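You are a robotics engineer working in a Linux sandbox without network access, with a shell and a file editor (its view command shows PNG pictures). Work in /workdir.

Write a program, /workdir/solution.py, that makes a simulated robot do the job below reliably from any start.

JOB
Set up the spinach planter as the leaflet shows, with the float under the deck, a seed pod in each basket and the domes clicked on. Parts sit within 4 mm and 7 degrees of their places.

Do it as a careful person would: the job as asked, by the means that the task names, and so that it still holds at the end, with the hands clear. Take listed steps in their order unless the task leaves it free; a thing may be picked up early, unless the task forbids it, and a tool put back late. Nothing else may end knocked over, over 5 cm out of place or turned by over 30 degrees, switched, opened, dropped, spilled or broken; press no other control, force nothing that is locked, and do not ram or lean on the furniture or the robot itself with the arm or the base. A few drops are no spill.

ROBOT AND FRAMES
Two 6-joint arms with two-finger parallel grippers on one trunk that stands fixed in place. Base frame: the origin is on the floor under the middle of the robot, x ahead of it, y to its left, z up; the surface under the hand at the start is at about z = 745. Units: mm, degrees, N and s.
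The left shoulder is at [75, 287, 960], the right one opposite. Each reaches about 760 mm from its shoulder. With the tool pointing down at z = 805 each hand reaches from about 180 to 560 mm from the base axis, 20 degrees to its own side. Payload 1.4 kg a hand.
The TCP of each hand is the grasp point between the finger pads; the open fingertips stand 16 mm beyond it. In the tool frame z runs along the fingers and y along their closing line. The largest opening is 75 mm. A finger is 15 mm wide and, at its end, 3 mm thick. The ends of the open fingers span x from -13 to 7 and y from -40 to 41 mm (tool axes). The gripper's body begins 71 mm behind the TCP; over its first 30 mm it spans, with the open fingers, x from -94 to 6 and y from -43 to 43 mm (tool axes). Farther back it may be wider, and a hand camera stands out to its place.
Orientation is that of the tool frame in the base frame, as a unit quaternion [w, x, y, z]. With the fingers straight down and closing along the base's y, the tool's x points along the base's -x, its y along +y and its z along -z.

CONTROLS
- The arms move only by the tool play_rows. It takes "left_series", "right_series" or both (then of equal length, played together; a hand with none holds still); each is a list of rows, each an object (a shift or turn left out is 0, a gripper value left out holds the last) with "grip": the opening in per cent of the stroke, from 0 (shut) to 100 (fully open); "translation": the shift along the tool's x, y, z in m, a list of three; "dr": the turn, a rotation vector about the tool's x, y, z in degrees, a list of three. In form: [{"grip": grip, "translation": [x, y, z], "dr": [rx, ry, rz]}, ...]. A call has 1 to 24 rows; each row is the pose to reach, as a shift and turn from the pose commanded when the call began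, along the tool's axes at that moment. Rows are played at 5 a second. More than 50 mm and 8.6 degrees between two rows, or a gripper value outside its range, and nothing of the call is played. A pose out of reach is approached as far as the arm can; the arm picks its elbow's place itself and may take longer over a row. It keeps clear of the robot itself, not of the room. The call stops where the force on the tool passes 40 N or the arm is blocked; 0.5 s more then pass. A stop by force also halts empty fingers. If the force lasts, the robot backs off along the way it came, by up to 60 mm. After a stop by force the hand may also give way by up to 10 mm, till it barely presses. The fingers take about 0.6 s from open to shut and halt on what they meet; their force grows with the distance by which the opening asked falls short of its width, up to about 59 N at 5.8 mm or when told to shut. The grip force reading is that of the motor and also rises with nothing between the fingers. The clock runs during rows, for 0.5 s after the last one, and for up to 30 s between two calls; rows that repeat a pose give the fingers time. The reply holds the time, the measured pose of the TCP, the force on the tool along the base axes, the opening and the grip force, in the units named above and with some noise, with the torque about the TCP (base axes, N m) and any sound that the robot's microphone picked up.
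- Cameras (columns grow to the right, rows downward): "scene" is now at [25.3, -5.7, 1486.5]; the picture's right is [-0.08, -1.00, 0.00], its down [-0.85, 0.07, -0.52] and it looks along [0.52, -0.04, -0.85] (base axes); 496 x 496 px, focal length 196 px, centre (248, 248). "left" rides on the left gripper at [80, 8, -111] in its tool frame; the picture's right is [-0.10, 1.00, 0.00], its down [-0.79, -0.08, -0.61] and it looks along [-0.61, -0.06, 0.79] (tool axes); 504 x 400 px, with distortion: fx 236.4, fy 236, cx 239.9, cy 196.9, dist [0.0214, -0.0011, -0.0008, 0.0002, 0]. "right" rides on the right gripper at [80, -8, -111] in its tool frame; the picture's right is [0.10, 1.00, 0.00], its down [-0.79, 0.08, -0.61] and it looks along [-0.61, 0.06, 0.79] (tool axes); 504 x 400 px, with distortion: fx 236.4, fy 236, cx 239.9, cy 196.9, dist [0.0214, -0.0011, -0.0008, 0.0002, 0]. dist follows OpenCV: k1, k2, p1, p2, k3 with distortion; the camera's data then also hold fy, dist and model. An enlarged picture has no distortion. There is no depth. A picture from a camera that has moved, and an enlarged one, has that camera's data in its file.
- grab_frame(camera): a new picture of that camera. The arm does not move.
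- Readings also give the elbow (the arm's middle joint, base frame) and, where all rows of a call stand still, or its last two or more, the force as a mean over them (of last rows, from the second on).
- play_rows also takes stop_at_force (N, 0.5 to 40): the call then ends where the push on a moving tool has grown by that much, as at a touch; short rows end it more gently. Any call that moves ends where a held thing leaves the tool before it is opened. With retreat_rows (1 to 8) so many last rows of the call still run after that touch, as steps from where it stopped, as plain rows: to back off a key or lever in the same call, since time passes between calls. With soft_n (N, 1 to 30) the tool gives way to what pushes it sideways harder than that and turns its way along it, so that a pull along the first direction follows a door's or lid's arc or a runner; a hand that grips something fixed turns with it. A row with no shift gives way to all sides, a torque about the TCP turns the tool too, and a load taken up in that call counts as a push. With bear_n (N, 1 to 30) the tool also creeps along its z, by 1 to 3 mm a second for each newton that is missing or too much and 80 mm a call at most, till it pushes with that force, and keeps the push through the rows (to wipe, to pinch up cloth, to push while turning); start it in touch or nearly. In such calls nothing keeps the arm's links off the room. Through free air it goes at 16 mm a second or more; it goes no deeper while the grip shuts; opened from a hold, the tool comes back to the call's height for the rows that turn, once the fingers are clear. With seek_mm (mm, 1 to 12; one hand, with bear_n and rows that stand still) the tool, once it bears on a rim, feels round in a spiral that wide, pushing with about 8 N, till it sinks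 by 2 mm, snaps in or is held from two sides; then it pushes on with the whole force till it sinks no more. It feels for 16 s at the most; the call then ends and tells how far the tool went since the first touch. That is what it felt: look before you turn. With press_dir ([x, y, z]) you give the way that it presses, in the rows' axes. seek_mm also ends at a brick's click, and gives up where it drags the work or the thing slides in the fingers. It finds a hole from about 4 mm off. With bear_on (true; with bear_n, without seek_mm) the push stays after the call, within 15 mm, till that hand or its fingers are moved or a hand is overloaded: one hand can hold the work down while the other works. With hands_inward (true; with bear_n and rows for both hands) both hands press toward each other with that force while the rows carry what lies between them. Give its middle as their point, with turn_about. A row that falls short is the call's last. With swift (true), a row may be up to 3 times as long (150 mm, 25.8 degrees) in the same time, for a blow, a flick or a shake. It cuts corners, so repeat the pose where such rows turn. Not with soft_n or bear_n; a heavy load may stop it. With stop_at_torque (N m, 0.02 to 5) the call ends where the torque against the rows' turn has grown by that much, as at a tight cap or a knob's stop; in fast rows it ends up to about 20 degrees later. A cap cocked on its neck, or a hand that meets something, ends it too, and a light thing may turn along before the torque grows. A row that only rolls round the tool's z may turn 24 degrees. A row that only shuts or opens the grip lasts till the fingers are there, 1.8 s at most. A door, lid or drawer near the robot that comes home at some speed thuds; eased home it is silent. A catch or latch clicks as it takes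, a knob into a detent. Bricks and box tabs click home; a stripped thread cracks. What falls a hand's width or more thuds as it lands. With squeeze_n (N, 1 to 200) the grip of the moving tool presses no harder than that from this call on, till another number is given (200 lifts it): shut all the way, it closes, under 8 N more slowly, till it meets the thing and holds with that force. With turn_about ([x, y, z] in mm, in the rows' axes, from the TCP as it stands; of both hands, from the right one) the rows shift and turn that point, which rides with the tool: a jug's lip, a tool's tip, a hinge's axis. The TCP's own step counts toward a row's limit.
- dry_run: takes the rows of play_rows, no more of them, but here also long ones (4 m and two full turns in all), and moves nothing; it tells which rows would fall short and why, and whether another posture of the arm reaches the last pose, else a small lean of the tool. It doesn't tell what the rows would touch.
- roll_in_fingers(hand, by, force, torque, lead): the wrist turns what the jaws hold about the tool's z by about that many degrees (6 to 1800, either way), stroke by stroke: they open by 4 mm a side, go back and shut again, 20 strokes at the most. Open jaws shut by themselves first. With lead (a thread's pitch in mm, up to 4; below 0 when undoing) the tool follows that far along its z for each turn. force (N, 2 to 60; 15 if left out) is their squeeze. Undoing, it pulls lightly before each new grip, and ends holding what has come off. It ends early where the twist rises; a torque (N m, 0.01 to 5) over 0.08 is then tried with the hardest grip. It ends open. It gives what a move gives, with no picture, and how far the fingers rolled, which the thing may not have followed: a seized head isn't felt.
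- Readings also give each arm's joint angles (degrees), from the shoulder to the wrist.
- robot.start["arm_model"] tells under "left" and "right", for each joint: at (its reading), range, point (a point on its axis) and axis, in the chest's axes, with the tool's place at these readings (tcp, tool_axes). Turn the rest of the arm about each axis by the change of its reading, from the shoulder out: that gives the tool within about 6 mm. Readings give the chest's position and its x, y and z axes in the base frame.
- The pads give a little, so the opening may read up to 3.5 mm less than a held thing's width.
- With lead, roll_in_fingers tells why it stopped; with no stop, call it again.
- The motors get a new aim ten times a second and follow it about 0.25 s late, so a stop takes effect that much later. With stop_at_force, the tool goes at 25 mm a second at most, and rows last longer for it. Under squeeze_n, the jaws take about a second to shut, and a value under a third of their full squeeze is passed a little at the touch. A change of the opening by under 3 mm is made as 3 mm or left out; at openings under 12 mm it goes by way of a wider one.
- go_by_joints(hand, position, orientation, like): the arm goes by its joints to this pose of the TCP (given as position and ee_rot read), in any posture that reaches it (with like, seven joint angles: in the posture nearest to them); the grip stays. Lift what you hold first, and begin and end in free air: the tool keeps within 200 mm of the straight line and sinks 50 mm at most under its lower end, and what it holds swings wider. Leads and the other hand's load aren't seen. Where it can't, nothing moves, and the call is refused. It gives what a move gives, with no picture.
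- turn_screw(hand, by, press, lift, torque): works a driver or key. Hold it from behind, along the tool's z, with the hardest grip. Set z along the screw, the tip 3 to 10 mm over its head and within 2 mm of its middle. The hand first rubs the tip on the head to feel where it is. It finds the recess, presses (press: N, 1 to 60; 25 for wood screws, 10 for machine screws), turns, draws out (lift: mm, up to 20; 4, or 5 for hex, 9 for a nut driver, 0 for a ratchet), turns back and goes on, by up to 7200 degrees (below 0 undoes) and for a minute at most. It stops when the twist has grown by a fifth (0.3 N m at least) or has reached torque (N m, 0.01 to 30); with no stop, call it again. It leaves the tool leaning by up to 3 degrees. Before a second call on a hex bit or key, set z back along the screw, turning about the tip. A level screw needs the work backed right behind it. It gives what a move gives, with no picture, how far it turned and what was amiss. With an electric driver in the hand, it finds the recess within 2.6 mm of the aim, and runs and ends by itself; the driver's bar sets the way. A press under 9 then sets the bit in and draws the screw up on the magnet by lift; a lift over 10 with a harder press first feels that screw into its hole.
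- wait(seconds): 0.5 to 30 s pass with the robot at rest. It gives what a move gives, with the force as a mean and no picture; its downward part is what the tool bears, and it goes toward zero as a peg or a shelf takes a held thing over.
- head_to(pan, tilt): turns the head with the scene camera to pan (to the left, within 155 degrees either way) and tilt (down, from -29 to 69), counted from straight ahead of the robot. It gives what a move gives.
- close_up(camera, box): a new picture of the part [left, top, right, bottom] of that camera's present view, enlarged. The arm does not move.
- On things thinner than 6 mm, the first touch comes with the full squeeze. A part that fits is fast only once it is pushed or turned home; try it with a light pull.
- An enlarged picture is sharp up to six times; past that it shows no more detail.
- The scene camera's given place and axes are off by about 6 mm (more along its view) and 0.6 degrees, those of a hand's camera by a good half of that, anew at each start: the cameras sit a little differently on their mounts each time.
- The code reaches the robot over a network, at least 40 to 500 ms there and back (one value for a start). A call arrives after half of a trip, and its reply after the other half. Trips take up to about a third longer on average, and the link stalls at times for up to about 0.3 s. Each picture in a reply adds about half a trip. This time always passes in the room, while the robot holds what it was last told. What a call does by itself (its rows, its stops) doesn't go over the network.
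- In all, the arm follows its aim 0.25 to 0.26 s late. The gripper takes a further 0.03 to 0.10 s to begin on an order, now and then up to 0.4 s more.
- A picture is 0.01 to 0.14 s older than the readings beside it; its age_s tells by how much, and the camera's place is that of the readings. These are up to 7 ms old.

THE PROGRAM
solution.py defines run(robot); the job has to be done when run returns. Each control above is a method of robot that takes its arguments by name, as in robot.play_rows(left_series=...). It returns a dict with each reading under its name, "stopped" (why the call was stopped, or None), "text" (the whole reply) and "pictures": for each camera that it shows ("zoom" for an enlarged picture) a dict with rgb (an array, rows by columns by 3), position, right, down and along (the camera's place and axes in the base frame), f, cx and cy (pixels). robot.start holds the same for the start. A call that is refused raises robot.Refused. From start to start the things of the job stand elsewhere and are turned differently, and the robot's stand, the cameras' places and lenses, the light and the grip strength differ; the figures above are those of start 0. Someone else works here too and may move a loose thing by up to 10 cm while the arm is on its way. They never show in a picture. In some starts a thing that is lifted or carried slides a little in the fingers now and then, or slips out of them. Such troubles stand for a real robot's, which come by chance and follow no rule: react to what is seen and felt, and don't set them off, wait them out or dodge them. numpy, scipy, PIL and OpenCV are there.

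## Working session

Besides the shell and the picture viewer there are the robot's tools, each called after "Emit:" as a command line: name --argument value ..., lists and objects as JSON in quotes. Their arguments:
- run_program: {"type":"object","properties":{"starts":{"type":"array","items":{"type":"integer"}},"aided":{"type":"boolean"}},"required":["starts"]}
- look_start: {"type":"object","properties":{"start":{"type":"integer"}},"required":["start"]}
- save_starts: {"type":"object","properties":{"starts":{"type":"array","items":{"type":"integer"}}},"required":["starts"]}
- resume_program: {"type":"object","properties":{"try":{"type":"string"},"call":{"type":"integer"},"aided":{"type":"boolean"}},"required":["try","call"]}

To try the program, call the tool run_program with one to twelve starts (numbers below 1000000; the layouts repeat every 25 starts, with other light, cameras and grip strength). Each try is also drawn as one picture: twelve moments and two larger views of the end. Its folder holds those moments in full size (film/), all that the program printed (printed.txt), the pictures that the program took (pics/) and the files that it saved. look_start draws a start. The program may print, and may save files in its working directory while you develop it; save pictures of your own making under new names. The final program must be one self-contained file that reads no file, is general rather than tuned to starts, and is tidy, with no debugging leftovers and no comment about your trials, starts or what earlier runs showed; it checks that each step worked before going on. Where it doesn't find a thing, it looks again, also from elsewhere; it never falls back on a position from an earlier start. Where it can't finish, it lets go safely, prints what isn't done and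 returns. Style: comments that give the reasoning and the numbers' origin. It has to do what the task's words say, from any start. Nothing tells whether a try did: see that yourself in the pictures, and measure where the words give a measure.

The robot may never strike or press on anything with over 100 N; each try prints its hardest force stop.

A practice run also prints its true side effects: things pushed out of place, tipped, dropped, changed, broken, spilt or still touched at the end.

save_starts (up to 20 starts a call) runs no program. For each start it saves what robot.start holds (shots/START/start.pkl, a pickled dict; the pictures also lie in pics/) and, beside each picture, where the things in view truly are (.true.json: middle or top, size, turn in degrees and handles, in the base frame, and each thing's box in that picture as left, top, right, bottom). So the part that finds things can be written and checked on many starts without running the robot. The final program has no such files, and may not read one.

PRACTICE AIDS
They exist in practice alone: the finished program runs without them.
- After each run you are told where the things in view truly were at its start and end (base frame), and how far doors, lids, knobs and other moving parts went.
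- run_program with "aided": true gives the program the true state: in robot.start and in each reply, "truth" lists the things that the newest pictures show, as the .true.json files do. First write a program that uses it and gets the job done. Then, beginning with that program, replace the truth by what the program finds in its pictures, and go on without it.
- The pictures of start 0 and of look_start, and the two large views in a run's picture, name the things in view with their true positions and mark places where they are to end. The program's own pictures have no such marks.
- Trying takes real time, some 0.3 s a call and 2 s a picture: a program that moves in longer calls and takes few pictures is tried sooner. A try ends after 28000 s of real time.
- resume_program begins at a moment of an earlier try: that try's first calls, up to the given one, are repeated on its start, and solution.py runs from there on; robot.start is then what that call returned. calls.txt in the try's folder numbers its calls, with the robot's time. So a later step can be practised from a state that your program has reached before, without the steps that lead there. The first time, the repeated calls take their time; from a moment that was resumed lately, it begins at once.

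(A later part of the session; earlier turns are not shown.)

```bash
cd /workdir && cat src/55_stock.py src/60_plan.py
```

```text
def shift_of_ends(A, B):
    """How far the ends of the planter would move from one pose to another."""
    return float(np.linalg.norm(apply(A, BAR.ends) - apply(B, BAR.ends), axis=1).max())


class Scene:
    """What stands where: the tank with what is fitted in it, and the parts that wait."""

    def __init__(self, robot):
        self.head = head = Head(robot)
        self.wanted = [FLOAT, DECK] + 4 * [BASKET, POD, DOME] + 2 * [POST] + [BAR]
        self.fitted = []  # the parts in the planter, with poses in the tank's frame
        self.loose = []   # the parts that wait
        fit = find_long_part(head.look(corners((250, -380, BOARD_Z), (650, 330, 830))), TANK, TANK_HEIGHT, [BOARD_Z], range(-12, 13, 3))
        if fit.support < 0.6:
            fit = find_long_part(head.look(None), TANK, TANK_HEIGHT, [BOARD_Z], range(-45, 46, 3))
        view = head.look(apply(fit.pose, corners((-50, -185, 0), (240, 185, 70))))
        fit = Fit(view, TANK, level(fit.pose, BOARD_Z), spread((20, 20, 8), (0.6, 0.6, 4)), fit.pose)
        if fit.support < 0.6:
            raise Trouble("the tank is not in sight")
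        self.tank = level(fit.pose, BOARD_Z)
        head.anchor(fit.pose, self.tank)
        view.pose = head.correction @ view.given
        self.last_seen = {}
        for shape, foot in ((DECK, BOARD_Z + 10), (BAR, BOARD_Z)):  # the deck comes on two 10 mm blocks
            view.blockers = self.assembly()
            self.last_seen[shape] = level(find_long_part(view, shape, shape.height, [foot], range(-9, 10, 3)).pose, foot)
        dev_frame(self)  # dev
        views = self.wide_views()
        self.board, self.clutter = Board(views, self.tank @ pose(90 * X)), []  # the tank comes at the board's front
        self.tank_then = self.tank  # where it stood when the board was last found
        spots = [self.board.pose @ pose((x, y, 0)) for x in (-100, 100) for y in range(-400, 401, 100)]
        self.holder = Thing(HOLDER, level(find_holder(views[2], spots, HOLDER.holes).pose, BOARD_Z))
        self.list_long_parts(view, views[2])
        for wide in views:
            self.clutter += Search(wide, self.board, self.solids() + self.clutter).clutter()
        self.list_round_parts(views)

    def assembly(self, tank=TANK.solids):
        return [solid.at(self.tank) for solid in sum((thing.solids for thing in self.fitted), tank)]

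    def solids(self, without=(), tank=TANK.solids):
        return sum((thing.solids for thing in self.loose + [self.holder] if thing not in without), self.assembly(tank))

    def before(self, thing):
        """The solids that may hide a loose part: the board too, if the part is down on the bench."""
        return self.solids(without=[thing]) + self.board.solids[1:] * bool(thing.points[:, 2].min() < BOARD_Z - 8)

    def room(self, without=(), more=()):
        return Room(self.board.solids + TRUNK + self.clutter + self.solids(without, TANK.walls) + list(more))

    def in_holder(self, thing):
        return thing.shape is POST and Room(self.holder.solids).gaps(balls_at(thing.pose, POST.balls))[0] < -3

    def planter(self):
        """The tank and its deck as one shape, which the other parts in it hide here and there."""
        members = [(TANK, np.eye(4))] + [(thing.shape, thing.pose) for thing in self.fitted if thing.shape is DECK]
        return Group(members, [solid for thing in self.fitted if thing.shape is not DECK for solid in thing.solids])

    def wide_views(self):
        return [self.head.look(corners((180, low, BENCH_Z), (720, low + 560, 800))) for low in (180, -280, -740)]

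    def tank_view(self, more=np.zeros((0, 3))):
        tall = any(thing.shape is POST for thing in self.fitted) or DOME not in self.wanted
        return self.head.look(np.vstack([apply(self.tank, corners((-50, -185, 0), (50, 185, 250 if tall else 120))), more]))

    # -- the long parts ------------------------------------------------------
    def trace_up(self, view, shape, height, T, feet):
        """The pose of a long part that stood at T: there still, or wherever it has got to; None if not in sight.

        feet lists the levels on which it may stand; with more than one, it may also lie askew.
        """
        fit = Fit(view, shape, T, spread((3, 3, 0.2), (0.05, 0.05, 1)))
        note("trace", height, round(fit.support, 2), round(fit.weakest, 2), fit.count, gap(T, fit.pose))  # dev
        if fit.weakest > 0.35:
            return fit.pose
        wide = self.head.look(np.vstack([at[:3, 3] + corners((-170, -300, 0), (170, 300, 60)) for at in (T, self.tank)]))
        wide.blockers = view.blockers
        T = find_long_part(wide, shape, height, feet, heading(T[:3, 0]) + np.arange(-36, 37, 3)).pose
        close = self.head.look(apply(T, corners((-50, -190, 0), (50, 190, height))), 8)
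        close.blockers, ray = view.blockers, unit(T[:3, 3] - close.eye)
        # One picture tells little about distance: so each level is tried, on the same line of sight.
        starts = [level(shifted(T, ray * (z - T[2, 3]) / ray[2]), z) for z in feet]
        fits = [Fit(close, shape, start, spread((5, 5, 0.2), (0.05, 0.05, 2)), reaches=(8, 6, 4, 2.5, 2)) for start in starts]
        fit, free = max(fits, key=lambda f: f.weakest), Fit(close, shape, T, spread(8, (3, 8, 3)), reaches=(8, 6, 4, 2.5, 2))
        fit = free if len(feet) > 1 and free.weakest > fit.weakest + 0.1 else fit
        keep("moved", close, TANK if isinstance(shape, Group) else shape, fit.pose)  # dev
        note("MOVED", height, [round(f.weakest, 2) for f in fits + [free]], round(fit.support, 2), fit.pose[:3, 3], rotvec(fit.pose))  # dev
        return fit.pose if fit.support > 0.6 else None

    def find_tank(self, view):
        """Bring the tank's pose up to date, as it is loose; returns how far it has moved."""
        T = self.trace_up(view, self.planter(), TANK_HEIGHT, self.tank, [BOARD_Z])
        if T is None:
            raise Trouble("the tank is not in sight")
        moved = shift_of_ends(self.tank, T)
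        # A view that an arm partly hides is good to about half a millimetre only.
        if moved > 1 or not view.blockers:
            self.tank = level(T, BOARD_Z)
        return moved

    def find_board(self, views):
        """If the tank has moved, the board may have gone with it, and all that stands on it."""
        if shift_of_ends(self.tank_then, self.tank) > 5:
            old, along = self.board.pose, self.tank @ inv(self.tank_then)
            self.board = max((Board(views, guess) for guess in (old, along @ old)), key=lambda board: board.plainness)
            self.tank_then, along = self.tank, self.board.pose @ inv(old)
            note("BOARD", gap(old, self.board.pose), round(self.board.plainness, 2))  # dev
            if shift_of_ends(old, self.board.pose) > 4:
                self.holder = Thing(HOLDER, along @ self.holder.pose)
                self.last_seen = {shape: along @ T for shape, T in self.last_seen.items()}

    def list_long_parts(self, view, side_view):
        self.loose = []
        for shape in (DECK, BAR):
            if shape in self.wanted:
                view.blockers = [solid for thing in self.loose for solid in thing.solids]
                feet = [BENCH_Z, BOARD_Z] + [BOARD_Z + 10, BOARD_Z + TANK_HEIGHT] * (shape is DECK)
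                T = self.trace_up(view, shape, shape.height, self.last_seen[shape], feet)
                if T is not None:
                    self.last_seen[shape] = T
                    self.loose.append(Thing(shape, T))
        posts = self.posts_in(side_view, self.holder.pose)
        if len(posts) < self.wanted.count(POST):  # perhaps the holder has been moved
            view = self.head.look(apply(self.holder.pose, corners((-130, -170, 0), (130, 170, 200))))
            spots = [self.holder.pose @ pose((0, y, 0), turn(Z * yaw)) for y in (-100, 0, 100) for yaw in (-12, 0, 12)]
            fits = [find_holder(view, spots, holes) for holes in [HOLDER.holes] + [[hole] for hole in HOLDER.holes]]
            T = level(max(fits, key=lambda f: f.count * f.support).pose, BOARD_Z)
            note("HOLDER", gap(self.holder.pose, T), [(f.count, round(f.support, 2)) for f in fits])  # dev
            if len(self.posts_in(view, T)) > len(posts):
                self.holder, posts = Thing(HOLDER, T), self.posts_in(view, T)
        self.loose += posts

    def posts_in(self, view, holder):
        """The posts mirror the wood, so few of their edges show. But an empty hole is nearly black:
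        1.3 darker than the block in log units, where a post's foot is 0.4 darker."""
        view.blockers, posts = self.solids(without=[self.holder]) + placed(HOLDER, holder), []
        for T in holder @ HOLDER.holes:
            hole, block = (np.median(logs(view.colours(view.project(apply(T, circle(40 * Z, r, ANY)[:, :3]))))[:, 0])
                           for r in (3, 14))
            fit = Fit(view, POST, T, spread((1, 1, 0.2), 1), reaches=(4, 3, 2))
            note("hole", round(fit.support, 2), round(hole - block, 2))  # dev
            if fit.support > 0.4 and hole - block > -0.75:
                posts.append(Thing(POST, T))
        return posts

    # -- the round parts -----------------------------------------------------
    def sought(self):
        """The kinds of round part that may lie about."""
        missing = self.wanted.count(POST) > sum(thing.shape is POST for thing in self.loose)
        return [shape for shape in (FLOAT, BASKET, POD, DOME) if shape in self.wanted] + [POST] * missing

    def search(self, view, sought=None):
        """The round parts that a view shows on the wood, each with its quality."""
        tall = [thing for thing in self.loose if thing.shape in (DECK, BAR, POST) and thing is not sought]
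        view.blockers = self.solids(without=[thing for thing in self.loose if thing not in tall])
        found = Search(view, self.board, view.blockers + self.clutter).all(self.sought() + ([sought.shape] if sought else []))
        return [(Thing(shape, T), quality) for shape, T, quality in found]

    def list_round_parts(self, views):
        for thing, quality in sorted(sum((self.search(view) for view in views), []), key=lambda f: -f[1]):
            if quality > 0.63 and all(norm(thing.middle - other.middle) > 22 for other in self.loose):
                self.loose.append(thing)
                note("survey", round(quality, 2), off_truth(thing.shape, thing.pose))  # dev

    def merge(self, thing):
        """Take in a part as a hand camera saw it, in place of what was listed there."""
        self.loose = [other for other in self.loose if norm(thing.middle - other.middle) > 22] + [thing]

    # -- checking ------------------------------------------------------------
    def mouth(self, view, seat):
        """The log colour of a basket's mouth against the green of the deck before it, and how much
        brighter than that its middle is."""
        def colours(xs, ys, z):
            return logs(view.colours(view.project(apply(self.tank, vec(*seat.pose[:2, 3], z) + list(product(xs, ys, [0]))))))

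        top, deck = POD_Z + POD.height, np.median(colours((-26, -23, -20), (-28, -24, 24, 28), LEDGE_Z + DECK_THICKNESS)[:, 1])
        ring = np.median(colours((-7, -4, 4, 7), (-7, -4, 4, 7), top), 0)
        return ring - deck, colours(range(-4, 5), range(-4, 5), top)[:, 1].max() - ring[1]

    def refit(self, view, thing):
        """The fit of a part that sits level in the planter, near its pose in the tank's frame."""
        others = [solid for other in self.fitted if other is not thing for solid in other.solids]
        view.blockers = [solid.at(self.tank) for solid in TANK.walls + others]
        tilt = 0.05 if thing.shape in (DECK, BAR) else 1
        return Fit(view, thing.shape, self.tank @ thing.pose, spread((2, 2, 0.3), (tilt, tilt, 1)), reaches=(5, 3, 2, 2))

    def seated(self, view, seat):
        """The part as it sits in its seat, in the tank's frame; None if the picture does not show it there."""
        shape, T = seat.shape, self.tank @ seat.pose
        if shape in (POD, DOME):
            # Their edges are faint here, but colours tell. The mouth's red is -1.4 if it is empty and -0.4
            # with a pod, whose seed is 0.7 brighter; its blue is -0.75 then, and 0.1 under a dome.
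            (red, _, blue), seed = self.mouth(view, seat)
            note("seated", shape.name, np.round([red, blue, seed], 2).tolist(), "TRUE", in_tank(shape, T))  # dev
            there = blue > -0.35 if shape is DOME else red > -0.85 and blue < -0.35 and seed > 0.35
            return Thing(shape, seat.pose) if there else None
        fit = self.refit(view, Thing(shape, seat.pose))
        # What has caught on a rim stands 8 mm or more too high there, and so appears 4 mm farther off.
        aside = np.linalg.norm((apply(fit.pose, shape.ends) - apply(T, shape.ends))[:, :2], axis=1).max()
        keep("seated", view, shape, fit.pose)  # dev
        note("seated", shape.name, round(fit.support, 2), round(fit.weakest, 2), fit.count, round(fit.surprise, 1), gap(T, fit.pose), round(aside, 1), "TRUE", in_tank(shape, fit.pose))  # dev
        # An empty seat shows up to 0.4 of a round part's edges; a long one that is askew keeps most of its own.
        shows = fit.support > 0.7 and fit.weakest > 0.25 if shape in (DECK, BAR) else fit.support > 0.55
        return Thing(shape, inv(self.tank) @ fit.pose) if shows and aside < (2.5 if shape is DECK else 3.8) else None

    def check(self, seat=None):
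        """Look at the planter, the arms being out of sight; returns the part that sits in the seat, if one does."""
        view = self.tank_view()
        self.find_tank(view)
        # Baskets have 2 mm of play in the deck, and a dome has to meet its basket where that is now.
        for i, thing in enumerate(self.fitted):
            if seat and seat.shape is DOME and thing.shape is BASKET and abs(thing.pose[1, 3] - seat.pose[1, 3]) < 20:
                fit = self.refit(view, thing)
                note("basket", round(fit.support, 2), gap(self.tank @ thing.pose, fit.pose), in_tank(BASKET, fit.pose))  # dev
                if fit.support > 0.75:
                    self.fitted[i] = Thing(BASKET, level(inv(self.tank) @ fit.pose, BASKET_Z))
        return seat and self.seated(view, seat)

    def accept(self, thing):
        self.fitted.append(thing)
        self.wanted.remove(thing.shape)

    def survey(self):
        """List the parts that wait, the arms being out of sight."""
        views = self.wide_views()
        self.find_board(views)
        self.list_long_parts(views[1], views[2])
        self.list_round_parts(views)


# ---------------------------------------------------------------------------
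# Choosing grasps and routes
# ---------------------------------------------------------------------------
STANDOFF = 70.0  # from this far back the hand camera sees a part past the fingers
HOVER = 18.0     # how far above its first gate a part comes in
PARK = {hand: vec(85 * SIDE[hand], -12, 100, 80, 0, 0) for hand in HANDS}  # out of the scene camera's sight
RANDOM = np.random.default_rng(0)
TRUNK = [box((-150, 90), (-90, 90), (0, 1600))] + [cone([(60, 0), (60, 990)]).at(pose(BASE[h] * (1, 1, 0))) for h in HANDS]

# A place in the planter: its pose in the tank's frame, the poses above it at which the part is
# lined up on its way in, by how much it may be off sideways there, and from how high it may be let go.
# A tight one also has the height of the rim on which the part can catch.
Seat = namedtuple("Seat", "shape pose gates play drops rim", defaults=[None])
Stance = namedtuple("Stance", "cost tool opening")
NOWHERE = Stance(np.inf, None, None)


@lru_cache
def grasps_of(shape):
    """The grasps at which only the pads touch the part, on the way in as well."""
    room = Room(shape.solids)
    return [g for g in shape.grasps if all(room.gaps(balls_at(backed(g.pose, back), hand_balls(g.width + more))).min() > 0.5
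                                           for back, more in ((0, 3), (15, 10), (35, 10)))] + shape.grasps_within


def alike(A, B):
    """Whether two grasps are much the same."""
    return norm(apply(A, PAD) - apply(B, PAD)) < 6 and angle(A[:3, 2], B[:3, 2]) < 15


class Stances:
    """Where an arm can have its tool to hold a part at pose T: by grasp, and by the part's symmetries.

    Reach is worked out for all at once and gives a lower bound of the cost; room only when asked.
    `ways` lists (height above T, play of each open finger, cost), the best first. The hand also
    has to reach `rise` mm higher, and `back` mm back along its fingers.
    """

    def __init__(self, arm, shape, T, grasps, room, rise, ways, back=STANDOFF):
        self.arm, self.grasps, self.room, self.ways, self.known = arm, grasps, room, ways, {}
        poses = np.array([pose(R=turn(Z * spin)) for spin in shape.spins])
        self.tools = tools = T @ poses @ np.array([g.pose for g in grasps])[:, None]
        q = arm.roughly(np.array([tools, backed(tools, back), shifted(tools, rise * Z)]))
        lean, tilt = np.arccos(np.clip(-tools[..., 2, 2], -1, 1)), abs(tools[..., 2, 1])
        way = np.nan_to_num(abs(q[1] - arm.q).max(-1))
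        self.bounds = arm.strain(q).max(0) + 1.5 * lean + 3 * tilt + way / 150

    def best(self, i):
        if i not in self.known:
            best = NOWHERE
            for k in np.argsort(self.bounds[i]):
                if self.bounds[i, k] >= best.cost:
                    break
                for height, play, cost in self.ways:
                    tool, opening = shifted(self.tools[i, k], height * Z), min(round(self.grasps[i].width + 2 * play), 75)
                    cost += self.bounds[i, k]
                    if cost < best.cost:
                        best = min(best, Stance(cost + self.crowding(tool, opening, self.grasps[i].width), tool, opening),
                                   key=lambda stance: stance.cost)
            self.known[i] = best
        return self.known[i]

    def crowding(self, tool, opening, width):
        """A cost for what comes near the hand, open or shut, and near its way there."""
        balls = [self.arm.balls(self.arm.roughly(tool), opening, False), balls_at(tool, hand_balls(round(width)))]
        gaps = self.room.gaps(np.vstack(balls))
        if gaps.min() < 1.5:
            return np.inf
        way = self.room.gaps(np.vstack([balls_at(backed(tool, back), hand_balls(opening)) for back in (15, 35, STANDOFF)]))
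        gaps = np.minimum(gaps, way - 1)
        return np.inf if gaps.min() < 1.5 else float((np.maximum(9 - gaps, 0) ** 2).sum() / 20)


def rise_of(thing, room):
    """How far a part has to be lifted to come clear of all that is round it."""
    balls = balls_at(thing.pose, thing.shape.balls)
    return next((up for up in (20, 35, 50, 65) if room.gaps(balls + (0, 0, up, 0)).min() > 8), 80)


def picking(arm, thing, grasps, room):
    ways = (0, 10, 0), (0, 7, 0.7), (0, 4.5, 2)
    return Stances(arm, thing.shape, thing.pose, grasps, room, rise_of(thing, room), ways)


def placing(arm, seat, tank, grasps, room, back=STANDOFF):
    ways = [(drop, play, drop / 5 + cost) for drop in seat.drops for play, cost in ((8, 0), (4, 1))]
    rise = seat.gates[0][2, 3] - seat.pose[2, 3] + HOVER
    return Stances(arm, seat.shape, tank @ seat.pose, grasps, room, rise, ways, back)


def best_grasp(pick, place, limit=np.inf):
    """The cheapest grasp that suits both ends, as (cost, index), if there is one under the limit."""
    own = np.array([g.cost for g in pick.grasps])
    bounds, best = own + pick.bounds.min(1) + place.bounds.min(1), (limit, None)
    for i in np.argsort(bounds):
        if bounds[i] >= best[0]:
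            break
        cost = own[i] + place.best(i).cost
        if cost + pick.bounds[i].min() < best[0] and cost + pick.best(i).cost < best[0]:
            best = (cost + pick.best(i).cost, i)
    return best


def apart(a, b):
    """The distance between two sets of balls."""
    return float((cdist(a[:, :3], b[:, :3]) - a[:, 3:] - b[:, 3]).min())


def second_grasps(first, place):
    """How the other hand can take a part from grasp `first` and seat it: (cost, grasp), the best first."""
    giver = np.vstack([balls_at(backed(first.pose, back), hand_balls(round(first.width + more)))
                       for back, more in ((0, 0), (0, 14), (25, 14))])
    own, found = np.array([g.cost for g in place.grasps]), []
    for i in np.argsort(own + place.bounds.min(1))[:40]:
        grasp = place.grasps[i]
        for spin in range(0, 360, 15) if np.isfinite(place.best(i).cost) else ():
            T = pose(R=turn(Z * spin)) @ grasp.pose
            free = min(apart(giver, balls_at(backed(T, back), hand_balls(grasp.width + more)))
                       for back, more in ((0, 0), (0, 18), (25, 18)))
            if free > 3:
                found.append((own[i] + place.best(i).cost + max(12 - free, 0) / 2, grasp._replace(pose=T)))
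    return sorted(found, key=lambda f: f[0])


def meeting(giver, taker, grasps, room, spot):
    """The tool poses near a spot at which one hand can take what the other holds, by one of these grasps."""
    axes = np.array([turn(Z * yaw) @ turn(Y * -lean) @ tool_axes(roll) for yaw, lean, roll in
                     product(range(-120, 121, 15), range(30, 121, 15), range(-180, 180, 20))])
    offsets = np.array(list(product((-60, 0), (-60, 0, 60), (0, 50))))
    gives = np.tile(np.eye(4), (len(offsets), len(axes), 1, 1))
    gives[..., :3, :3], gives[..., :3, 3] = axes, spot + offsets[:, None]
    costs = giver.strain(giver.roughly(np.array([gives, backed(gives, 50)]))).max(0) + np.linalg.norm(offsets, axis=1)[:, None] / 60
    gives, costs, best = gives[np.isfinite(costs)], costs[np.isfinite(costs)], (np.inf,)
    costs = costs + abs(giver.roughly(gives)[:, 3:]).max(1) / 60
    for own, grasp in grasps[:12]:
        takes = gives @ giver.held.pose @ grasp.pose
        q = taker.roughly(np.array([takes, backed(takes, STANDOFF)]))
        total = own + costs + taker.strain(q).max(0) + np.nan_to_num(abs(q[0, :, 3:]).max(1)) / 60
        for k in np.argsort(total)[:60]:
            if total[k] >= best[0]:
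                break
            a = np.vstack([giver.balls(giver.roughly(backed(gives[k], back)), 75) for back in (0, 50)])
            b = taker.balls(q[0, k], 75)
            if room.gaps(np.vstack([a, b])).min() > 25 and apart(giver.link_balls(giver.roughly(gives[k])), b) > 20 \
                    and apart(taker.link_balls(q[0, k]), a) > 20:
                best = total[k], gives[k], grasp
    if len(best) == 1:
        raise BadGrip(f"no place for the hands to pass the {giver.held.shape.name}")
    return best[1:]


def route(arm, goal, opening, room, margin):
    """Corners in joint space from where the arm is to `goal`, `margin` mm clear of the room if it can.

    The ways are straight, have either end raised and drawn in, or make a random detour; the shortest is
    tried first. Less clearance counts as extra length, and so does the height at which a part is carried.
    """
    def gap_at(q):
        return room.gaps(arm.balls(q, opening)).min()

    def raised(q):
        T = forward(arm.hand, q)
        inward = unit((BASE[arm.hand] - T[:3, 3]) * (1, 1, 0))
        moves = ((30, 0), (60, 0), (100, 0), (70, 15), (120, 40), (180, 90), (20, 90), (80, 170), (220, 170))
        found = inverse(arm.hand, np.array([shifted(T, up * Z + back * inward) for up, back in moves]))
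        return [q] + [np.clip(f, low + 3, high - 3) for f in found if not np.isnan(f).any()]

    def clear(corners, margin):
        path = arm.paced(corners, 15)
        need = np.minimum(ends[0] + 2 * np.arange(len(path)), ends[1] + 2 * np.arange(len(path))[::-1]) - 2
        order = np.argsort(np.arange(len(path)) % 5, kind="stable")  # coarse first, to fail early
        return all(gap_at(path[i]) >= min(need[i], margin) for i in order)

    def near(q):
        return np.clip(q + RANDOM.normal((0, -10, 5, 0, 0, 0), (10, 12, 15, 20, 20, 20)), low + 5, high - 5)

    start, (low, high) = arm.angles, arm.limits
    ends = gap_at(start), gap_at(goal)
    # Where an end is in a tight spot, the freest postures near it are tried as well.
    firsts, lasts = (raised(q) + sorted((near(q) for _ in range(40 * (free < 5))), key=gap_at)[-4:]
                     for q, free in zip((start, goal), ends))
    ways = [[start, a, b, goal] for a in firsts for b in lasts]
    ways += [[start, a, near((a + b) / 2), b, goal] for _, a, b, _ in RANDOM.choice(ways, 150)]
    lengths = [abs(np.diff(way, axis=0)).sum(0) @ vec(3, 3, 2, 1, 1, 0.3) + 100 * len(way)
               + (arm.held and 1.5 * max(forward(arm.hand, q)[2, 3] for q in way[1:-1]) or 0) for way in ways]
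    choices = [(length + extra, share, way) for length, way in zip(lengths, ways)
               for share, extra in ((1, 0), (0.6, 150), (0.25, 2000))]
    for _, share, way in sorted(choices, key=lambda choice: choice[0]):
        if clear(way, share * margin):
            return way
    raise Trouble(f"no clear route for the {arm.hand} arm")
```

```bash
cd /workdir && sed -n 1,330p src/70_job.py
```

```text
# ---------------------------------------------------------------------------
# The job
# ---------------------------------------------------------------------------
ATTEMPTS = 24
# After a part has caught on a rim it is aimed anew, then off to each side in turn, in shares of its play.
DITHER = np.array([(0, 0, 0), (0, 0, 0), (1, 0, 0), (-1, 0, 0), (0, 1, 0), (0, -1, 0)])


class Job:
    def __init__(self, robot):
        self.arms = {hand: Arm(robot, hand) for hand in HANDS}
        self.robot, self.scene = robot, None
        self.origin = None  # the pose from which the last part was taken
        self.letdowns = []  # the spots at which picking or setting down has failed
        self.tried = []     # the grasps that were used for the present seat

    # -- getting about ------------------------------------------------------
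    def travel(self, arm, goal, opening=None, margin=22, park_other=True):
        """Take an arm to these joint angles by a clear route, the other arm out of the way."""
        other = self.arms[OTHER[arm.hand]]
        if park_other:
            self.park(other)
        if not arm.aim_known:
            arm.take_aim()
        way = route(arm, goal, max(opening or 0, arm.opening), self.scene.room(more=other.solids() + other.burden()), margin)
        note("route", arm.hand, len(way), [forward(arm.hand, q)[:3, 3].round() for q in way[1:]]) if arm.held else 0  # dev
        arm.follow(arm.paced(way, 30 if arm.held else 40), opening)

    def park(self, arm):
        arm.local = np.eye(4)
        if abs(arm.q - PARK[arm.hand]).max() > 3:
            self.travel(arm, PARK[arm.hand], margin=35, park_other=False)

    def check(self, seat=None):
        for arm in self.arms.values():
            self.park(arm)
        return self.scene.check(seat)

    # -- getting to know the scene and the arms -----------------------------
    def prepare(self):
        for arm in self.arms.values():
            arm.follow(arm.paced([arm.q, PARK[arm.hand]], 40))
        self.scene = Scene(self.robot)
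        for arm in self.arms.values():
            for _ in range(3):
                if self.calibrate(arm):
                    break
            else:
                raise Trouble(f"the {arm.hand} hand's camera does not show the tank")

    def calibrate(self, arm):
        """Look at the tank from the postures that tell most about the arm's errors, and fit those."""
        scene, tank = self.scene, self.scene.tank
        decks = [thing for thing in scene.loose if thing.shape is DECK]
        target = Group([(TANK, np.eye(4))] + [(DECK, inv(tank) @ deck.pose) for deck in decks])
        middle, room, postures = apply(tank, (40, 0, 50)), scene.room(), []
        arm.forget()
        for roll, side, lean, distance in product((-100, -50, 0, 50, 100), (-30, 0, 30), (-40, -20, 0, 20), (260, 340)):
            R = turn(Z * heading(middle - BASE[arm.hand])) @ turn(vec(side, lean, 0)) @ tool_axes(roll)
            q = inverse(arm.hand, pose(middle - R @ (arm.mount[:3, 3] + distance * unit(vec(-0.25, 0, 1))), R))
            if arm.slack(q) > 8 and room.gaps(arm.balls(q, 75)).min() > 45:
                postures.append((q, arm.sensitivity(q, arm.camera(q), tank)[0] / vec(0.6, 0.6, 0.6, 0.15, 0.15, 0.15)[:, None]))
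        for _ in range(min(11, len(postures))):
            gains = [np.linalg.slogdet(np.eye(6) + J @ arm.covariance @ J.T)[1] - 0.004 * abs(q - arm.q).max() for q, J in postures]
            self.travel(arm, postures.pop(int(np.argmax(gains)))[0], 75, margin=45)
            view, starts = arm.look(), [tank]
            if len(arm.sightings) < 3:
                rolled = [pose(view.eye, turn(view.pose[:3, 2] * roll)) @ shifted(tank, -view.eye) for roll in range(-8, 9, 2)]
                starts = [T for T, _ in sorted((slide(view, target, T, 40, 2) for T in rolled), key=lambda s: -s[1])[:3]]
            prior = np.linalg.inv(4 * arm.doubt(view.angles, tank))
            fit = max((Fit(view, target, tank, prior, T, (8, 6, 4, 2.5, 2, 2)) for T in starts), key=lambda f: f.count)
            note("calib", arm.hand, fit.count, round(fit.support, 2), round(fit.weakest, 2), gap(tank, fit.pose))  # dev
            if fit.support > 0.7:
                arm.learn(view, fit, tank)
            if len(arm.sightings) == 7:
                break
        # All this is void if someone has moved the tank or the deck meanwhile.
        self.check()
        scene.survey()
        moves = [gap(tank, scene.tank)] + [gap(deck.pose, scene.last_seen[DECK]) for deck in decks]
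        note(arm.errors, moves)  # dev
        return len(arm.sightings) >= 5 and all(norm(move[:3]) < 1.5 for move in moves)

    # -- looking ------------------------------------------------------------
    def find_again(self, arm, thing):
        """The part as the hand camera shows it now; its neighbours are listed anew as well."""
        scene, shape, found = self.scene, thing.shape, []
        long = shape in (DECK, BAR, POST)
        view = arm.look(None if long else thing.middle + corners((-60, -60, 0), (60, 60, 1)), 0)
        if not long or shape is POST and thing.pose[2, 2] < 0.5:
            found = scene.search(view, thing)
        same = [t for t, quality in found if t.shape is shape and quality > 0.55 + norm(t.middle - thing.middle) / 400]
        same.sort(key=lambda t: norm(t.middle - thing.middle))
        if not same:  # what is long, or has no wood behind it, is found by its edges alone
            view.blockers = scene.before(thing)
            prior = spread((1.5, 1.5, 1), (0.6, 0.6, 1)) if scene.in_holder(thing) else spread((8, 8, 1.5), (0.5, 1, 2) if long else 2)
            start = thing.pose if long else slide(view, shape, thing.pose, 12 * view.scale(thing.middle))[0]
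            fit = Fit(view, shape, thing.pose, prior, start, (8, 6, 4, 2.5, 2))
            note("edges", shape.name, round(fit.support, 2), round(fit.weakest, 2), fit.count, gap(thing.pose, fit.pose), off_truth(shape, fit.pose))  # dev
            same = by_its_cap(view, thing) or [Thing(shape, fit.pose)] * (fit.weakest > 0.35 if long else fit.support > 0.7)
        if same and shape is DOME:
            same[0] = Thing(DOME, by_its_rim(view, same[0].pose))
        keep("again", view, shape, same[0].pose if same else thing.pose, arm)  # dev
        note("again", [(round(q, 2), off_truth(t.shape, t.pose)) for t, q in found])  # dev
        if not same:
            raise Trouble(f"the {shape.name} is not where it was seen")
        scene.loose.remove(thing)
        for neighbour in [t for t, quality in found if quality > 0.8] + same[:1]:
            scene.merge(neighbour)
        return same[0]

    def still_there(self, arm, thing):
        """A last look from close by, as someone may have moved the part."""
        view = arm.look(thing.points if thing.shape not in (DECK, BAR, POST) else None)
        view.blockers = self.scene.before(thing)
        fit = Fit(view, thing.shape, thing.pose, spread(1.5, 1.5 if thing.shape is not POST else 0.5), reaches=(8, 5, 3, 2))
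        keep("close", view, thing.shape, fit.pose, arm)  # dev
        note("close", round(fit.support, 2), round(fit.weakest, 2), fit.count, round(fit.surprise, 1), gap(thing.pose, fit.pose), off_truth(thing.shape, fit.pose))  # dev
        if fit.support < 0.45 and not by_its_cap(view, thing):
            raise Trouble(f"the {thing.shape.name} is no longer under the hand")

    def see_held(self, arm, view, close):
        """Refit the held part's pose in the fingers, from `close` by or from the head.

        Mostly the part is where it was gripped, and the picture adds little. It is taken to have
        slid or swung between the pads only if its edges fit clearly better so.
        """
        shape, tool, error = arm.held.shape, arm.tool, 0.3 if close else 0.7  # mm to which the view knows the tool
        model = Rim(arm.held.pose[1, :2]) if shape is DOME else shape
        expected, axes, pad = tool @ arm.held.pose, np.kron(np.eye(2), tool[:3, :3]), tool @ pose(PAD)
        still = axes @ arm.held_doubt @ axes.T + np.linalg.inv(spread(error, error / 5))
        depth = depth_doubt(view, expected[:3, 3])
        if shape is DOME:  # its pinched rim is neither quite round nor flat, and its smooth wall creeps on the pads
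            depth = depth + np.linalg.inv(spread(0.8, 1.3))
            still = still + axes @ np.diag(vec(2.5, 0, 2.5, 0, 0, 0) ** 2) @ axes.T
        fit = best = Fit(view, model, expected, np.linalg.inv(still + depth), reaches=(5, 3, 2, 2))
        keep("held", view, shape, fit.pose, arm) if fit.samples < (12 if shape is POST else 20) else 0  # dev
        if fit.samples < (12 if shape is POST else 20):
            note("held unseen", fit.samples, off_truth(shape, expected))  # dev
            return
        starts, reach = [(expected, (14, 10, 6, 4, 2.5, 2))], 1
        if fit.weakest < 0.5:
            coarse, reach = view.coarse(pad[:3, 3], 1.0), 2
            swung = [pad @ pose(R=turn(Y * degrees)) @ inv(pad) @ expected for degrees in range(-40, 41, 4)]
            tried = sorted((slide(coarse, shape, T, 14 * coarse.scale(pad[:3, 3])) for T in swung), key=lambda s: -s[1])
            starts += [(T, (6, 4, 2.5, 2)) for T, _ in tried[:3]] + [(T, starts[0][1]) for T in swung[::2] if shape is DOME]
        slid = still + reach ** 2 * np.linalg.inv(spread_about(pad, expected, (5, 1, 5), (3, 8, 3)))
        other = max((Fit(view, model, expected, np.linalg.inv(slid + depth), *start) for start in starts),
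                    key=lambda f: (f.support + f.weakest) * min(f.samples / fit.samples + 0.3, 1) - f.surprise / 100)
        note("held", round(fit.support, 2), round(fit.weakest, 2), fit.count, round(fit.surprise, 1), gap(expected, fit.pose), "slid", round(other.support, 2), round(other.weakest, 2), gap(expected, other.pose), off_truth(shape, fit.pose))  # dev
        better = other.support + other.weakest > fit.support + fit.weakest + 0.3 or fit.surprise > other.surprise + 12
        if better and other.support > 0.75 and other.count > fit.samples / 2 and (close or fit.support < 0.6 or fit.weakest < 0.25):
            best = other
            note("TAKEN as slid", off_truth(shape, best.pose))  # dev
        keep("held", view, shape, best.pose, arm)  # dev
        if best.support > 0.5:
            T, doubt = best.with_doubt(still if best is fit else slid, UNMODELLED + depth)
            arm.held, arm.held_doubt = Thing(shape, inv(tool) @ T), axes.T @ doubt @ axes
        elif shape not in (DECK, BAR, POST) and fit.samples >= 30 and (shape is DOME or max(fit.support, other.support) < 0.35):
            raise BadGrip(f"the {shape.name} is not seen where the fingers should have it")
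        if shape is DOME and angle(arm.held.pose[:3, 2], tool[:3, :3].T @ expected[:3, 2]) > 6:
            raise BadGrip("the dome has tipped in the fingers")

    def backdrop(self, shape):
        """The solids against which a held part's edges are not trusted."""
        return [] if shape in (DECK, BAR, DOME) else self.scene.solids()

    def glance_at_held(self, arm):
        """By the hand's own camera, which cannot make out what is right before it, as a post's top is."""
        points = arm.held.points
        view = arm.look(apply(arm.tool, np.vstack([points[points[:, 2] > -60], PAD])))
        view.fingers += self.backdrop(arm.held.shape)
        self.see_held(arm, view, True)

    def take_bearings(self, arm):
        """The calibration leaves up to 3 mm. The hand camera's sight of the planter removes that, for this posture."""
        view, tank = arm.look(), self.scene.tank
        view.blockers, doubt = arm.burden(), 4 * arm.doubt(view.angles, tank)
        fit = Fit(view, self.scene.planter(), tank, np.linalg.inv(doubt), reaches=(8, 6, 4, 2.5, 2))
        keep("bearings", view, TANK, fit.pose, arm)  # dev
        before = arm.tool @ pose(PAD)  # dev
        if fit.support > 0.65 and fit.count > 40:
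            arm.local = tank @ inv(fit.with_doubt(doubt, depth_doubt(view, apply(arm.tool, PAD), 0.004))[0]) @ arm.local
        note("bearings", round(fit.support, 2), round(fit.weakest, 2), fit.count, gap(before, arm.tool @ pose(PAD)), arm.held and off_truth(arm.held.shape, arm.tool @ arm.held.pose))  # dev
        if fit.support < 0.3 and fit.samples > 60:
            raise Trouble("the tank is not under the hand")

    def oversee(self, arm):
        """By the scene camera: how far the tank has been moved, and where a long part is beside it."""
        scene = self.scene
        view = scene.tank_view(np.vstack([solid.points for solid in arm.burden()] + [arm.tool[:3, 3]]))
        view.blockers = arm.solids() + arm.burden()
        moved = scene.find_tank(view) if len(Trace(view, scene.planter(), scene.tank).points) > 50 else 0.0
        if arm.held and arm.held.shape in (DECK, BAR):
            view.blockers, view.fingers = scene.assembly(TANK.walls), arm.solids()
            self.see_held(arm, view, False)
        elif arm.held:  # dev
            view.blockers, view.fingers = scene.assembly(), arm.solids()  # dev
            keep("over", view, arm.held.shape, arm.tool @ arm.held.pose, arm)  # dev
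        return moved

    # -- picking ------------------------------------------------------------
    def plan(self, seat, things, gently=True):
        """The best (arm, thing, grasp, stance) for bringing one of these things to a seat.

        If there is none, the fingers may push the small parts beside it out of their way.
        """
        scene, best, limit = self.scene, None, np.inf
        grasps = [g._replace(cost=g.cost + 2 * sum(alike(g.pose, T) for T in self.tried)) for g in grasps_of(seat.shape)]
        small = [] if gently else [thing for thing in scene.loose if thing.shape in (BASKET, POD, DOME)]
        places = {hand: placing(arm, seat, scene.tank, grasps, scene.room()) for hand, arm in self.arms.items()}
        picks = [(arm, thing, picking(arm, thing, grasps, scene.room(without=small + [thing])))
                 for arm in self.arms.values() for thing in things]
        for arm, thing, pick in picks:
            limit, i = best_grasp(pick, places[arm.hand], limit)
            if i is not None:
                best = arm, thing, grasps[i], pick.best(i)
        # A part that lies the wrong way up for both hands is passed from one to the other. Which height
        # the first hand takes decides whether the second has room, so each height is tried.
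        own, heights = np.array([g.cost for g in grasps]) / 2 + 8, np.round([apply(g.pose, PAD)[2] / 8 for g in grasps])
        for arm, thing, pick in picks if isinstance(seat.shape, Lathe) and limit > 14 else ():
            for height in np.unique(heights):
                order = [i for i in np.argsort(own + pick.bounds.min(1)) if heights[i] == height][:20]
                for i in sorted(order, key=lambda i: own[i] + pick.best(i).cost)[:2]:
                    first = own[i] + pick.best(i).cost
                    for cost, _ in second_grasps(grasps[i], places[OTHER[arm.hand]])[:1] if first < limit else ():
                        if first + cost < limit:
                            limit, best = first + cost, (arm, thing, grasps[i], pick.best(i))
        if best is None and gently:
            return self.plan(seat, things, False)
        if best is None:
            raise Trouble(f"no way to bring a {seat.shape.name} to its place")
        note("plan", best[0].hand, round(limit, 1), best[1].middle, "tilt", round(angle(best[1].pose[:3, 2], Z)), "q", best[0].roughly(best[3].tool).round(), best[3].opening, "hold", apply(best[2].pose, PAD), round(angle(best[2].pose[:3, 2], -Z)))  # dev
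        return best

    def letdowns_at(self, point):
        return sum(norm(spot - point) < 15 for spot in self.letdowns)

    def candidates(self, shape):
        """The parts of one kind that have let the hand down least often."""
        if all(self.letdowns_at(thing.middle) >= 3 for thing in self.scene.loose if thing.shape is shape):
            self.sweep(shape)
        counts = {thing: self.letdowns_at(thing.middle) for thing in self.scene.loose if thing.shape is shape}
        if not counts:
            raise Trouble(f"no {shape.name} is in sight")
        return [thing for thing, count in counts.items() if count == min(counts.values())]

    def sweep(self, shape):
        """Look for a part with the hand cameras, from all over the bench."""
        scene, known = self.scene, [thing.middle for thing in self.scene.loose]
        for arm in self.arms.values() if isinstance(shape, Lathe) else ():
            for x, y in ((280, 470), (430, 470), (430, 250), (280, 250), (280, 30), (430, 30)):
                at = vec(x, y * SIDE[arm.hand], 950)
                q = arm.roughly(pose(at, tool_axes(heading(at - BASE[arm.hand]), 5)))
                if arm.slack(q) > 2 and scene.room().gaps(arm.balls(q, 75)).min() > 20:
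                    self.travel(arm, q, 75)
                    new = [thing for thing, quality in scene.search(arm.look())
                           if quality > 0.6 and all(norm(thing.middle - middle) > 22 for middle in known)]
                    for thing in new:
                        scene.merge(thing)
                    if any(thing.shape is shape for thing in new):
                        return

    def pick(self, seat):
        shape = seat.shape
        arm, thing, grasp, stance = self.plan(seat, self.candidates(shape))
        self.letdowns.append(thing.middle)
        try:
            # The hand camera is best at placing the part from close to the posture in which it is taken.
            for _ in range(3):
                self.travel(arm, arm.solve(backed(stance.tool, STANDOFF)), stance.opening)
                arm, thing, grasp, stance = self.plan(seat, [self.find_again(arm, thing)])
                step = gap(arm.tool, backed(stance.tool, STANDOFF))
                if norm(step[:3]) < 20 and norm(step[3:]) < 18:
                    break
            else:
                self.travel(arm, arm.solve(backed(stance.tool, STANDOFF)), stance.opening)
            arm.glide(backed(stance.tool, STANDOFF - 10), backed(stance.tool, 32), grip=stance.opening)
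            self.still_there(arm, thing)
        finally:  # should another attempt be needed, it comes from another side
            self.tried.append(grasp.pose)
        # Gripped rightly, a round part reads 0.5 to 3 mm less than its width; more means that it is askew.
        self.take(arm, shape, grasp, stance.tool, len(self.tried) / 2 - 0.2 if isinstance(shape, Lathe) else 4)
        self.origin = thing.pose
        self.scene.loose.remove(thing)
        arm.glide(shifted(stance.tool, rise_of(thing, self.scene.room()) * Z), speed=8)
        self.letdowns.pop()
        return arm

    def take(self, arm, shape, grasp, tool, excess=4):
        """Go in and shut the fingers on a part for which `tool` is the right pose."""
        arm.glide(tool, speed=8)
        note("reach", gap(tool @ pose(PAD), arm.tool @ pose(PAD)))  # dev
        if norm(apply(arm.tool, PAD) - apply(tool, PAD)) > 8:
            raise Trouble(f"the fingers met something on their way to the {shape.name}")
        arm.settle(tool, PAD, vec(2.5, 2.5, 2, 3, 3, 1.5 if shape in (DECK, BAR) else 3), 3)
        arm.grip(0, squeeze_n=shape.squeeze)
        note("grip", gap(tool @ pose(PAD), arm.tool @ pose(PAD)), "width", arm.opening, round(grasp.width))  # dev
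        if not -6 < arm.opening - grasp.width < excess:
            raise Trouble(f"the fingers closed to {arm.opening:.0f} mm on the {shape.name}")
        # The pads centre the part between them and square it; along their faces it stays as it stood.
        off = gap(pose(PAD), inv(arm.tool) @ tool @ pose(PAD)) * (1, 0, 1, 0, 1, 0)
        arm.held, arm.held_width = Thing(shape, nudged(pose(PAD), off) @ pose(-PAD) @ inv(grasp.pose)), arm.opening
        arm.held_doubt = np.linalg.inv(spread_about(pose(PAD), arm.held.pose, (1, 0.5, 1), (1, 1.5, 1)))

    def hand_over(self, giver, seat):
        """Pass the held part to the other hand, over the board behind the tank."""
        scene, taker, shape = self.scene, self.arms[OTHER[giver.hand]], seat.shape
        place = placing(taker, seat, scene.tank, grasps_of(shape), scene.room())
        first = Grasp(inv(giver.held.pose), giver.opening, 0)
        tool, grasp = meeting(giver, taker, second_grasps(first, place), scene.room(), apply(scene.tank, (110, 0, 180)))
        self.travel(giver, giver.solve(tool))
        self.glance_at_held(giver)
        tool = giver.tool @ giver.held.pose @ grasp.pose
        note("meet", tool[:3, 3], giver.q, taker.solve(tool), "hold", apply(grasp.pose, PAD), round(angle(grasp.pose[:3, 2], -Z)))  # dev
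        self.travel(taker, taker.solve(backed(tool, STANDOFF)), grasp.width + 18, park_other=False)
        # So far from where they were calibrated, the arms disagree by some millimetres: the taker looks itself.
        T = giver.tool @ giver.held.pose
        view = taker.look(apply(T, shape.skin), 35)
        view.blockers = giver.solids()
        fit = Fit(view, shape, T, spread(3, 2), reaches=(8, 6, 4, 2.5, 2))
        keep("passed", view, shape, fit.pose, taker)  # dev
        note("passed", round(fit.support, 2), round(fit.weakest, 2), fit.count, gap(T, fit.pose), off_truth(shape, fit.pose))  # dev
        if fit.support > 0.5 and fit.count > 20:
            tool = fit.with_doubt(np.linalg.inv(fit.prior), depth_doubt(view, T[:3, 3], 0.03))[0] @ grasp.pose
        taker.glide(backed(tool, 30))
        self.take(taker, shape, grasp, tool)
        taker.held_doubt = 4 * taker.held_doubt
```

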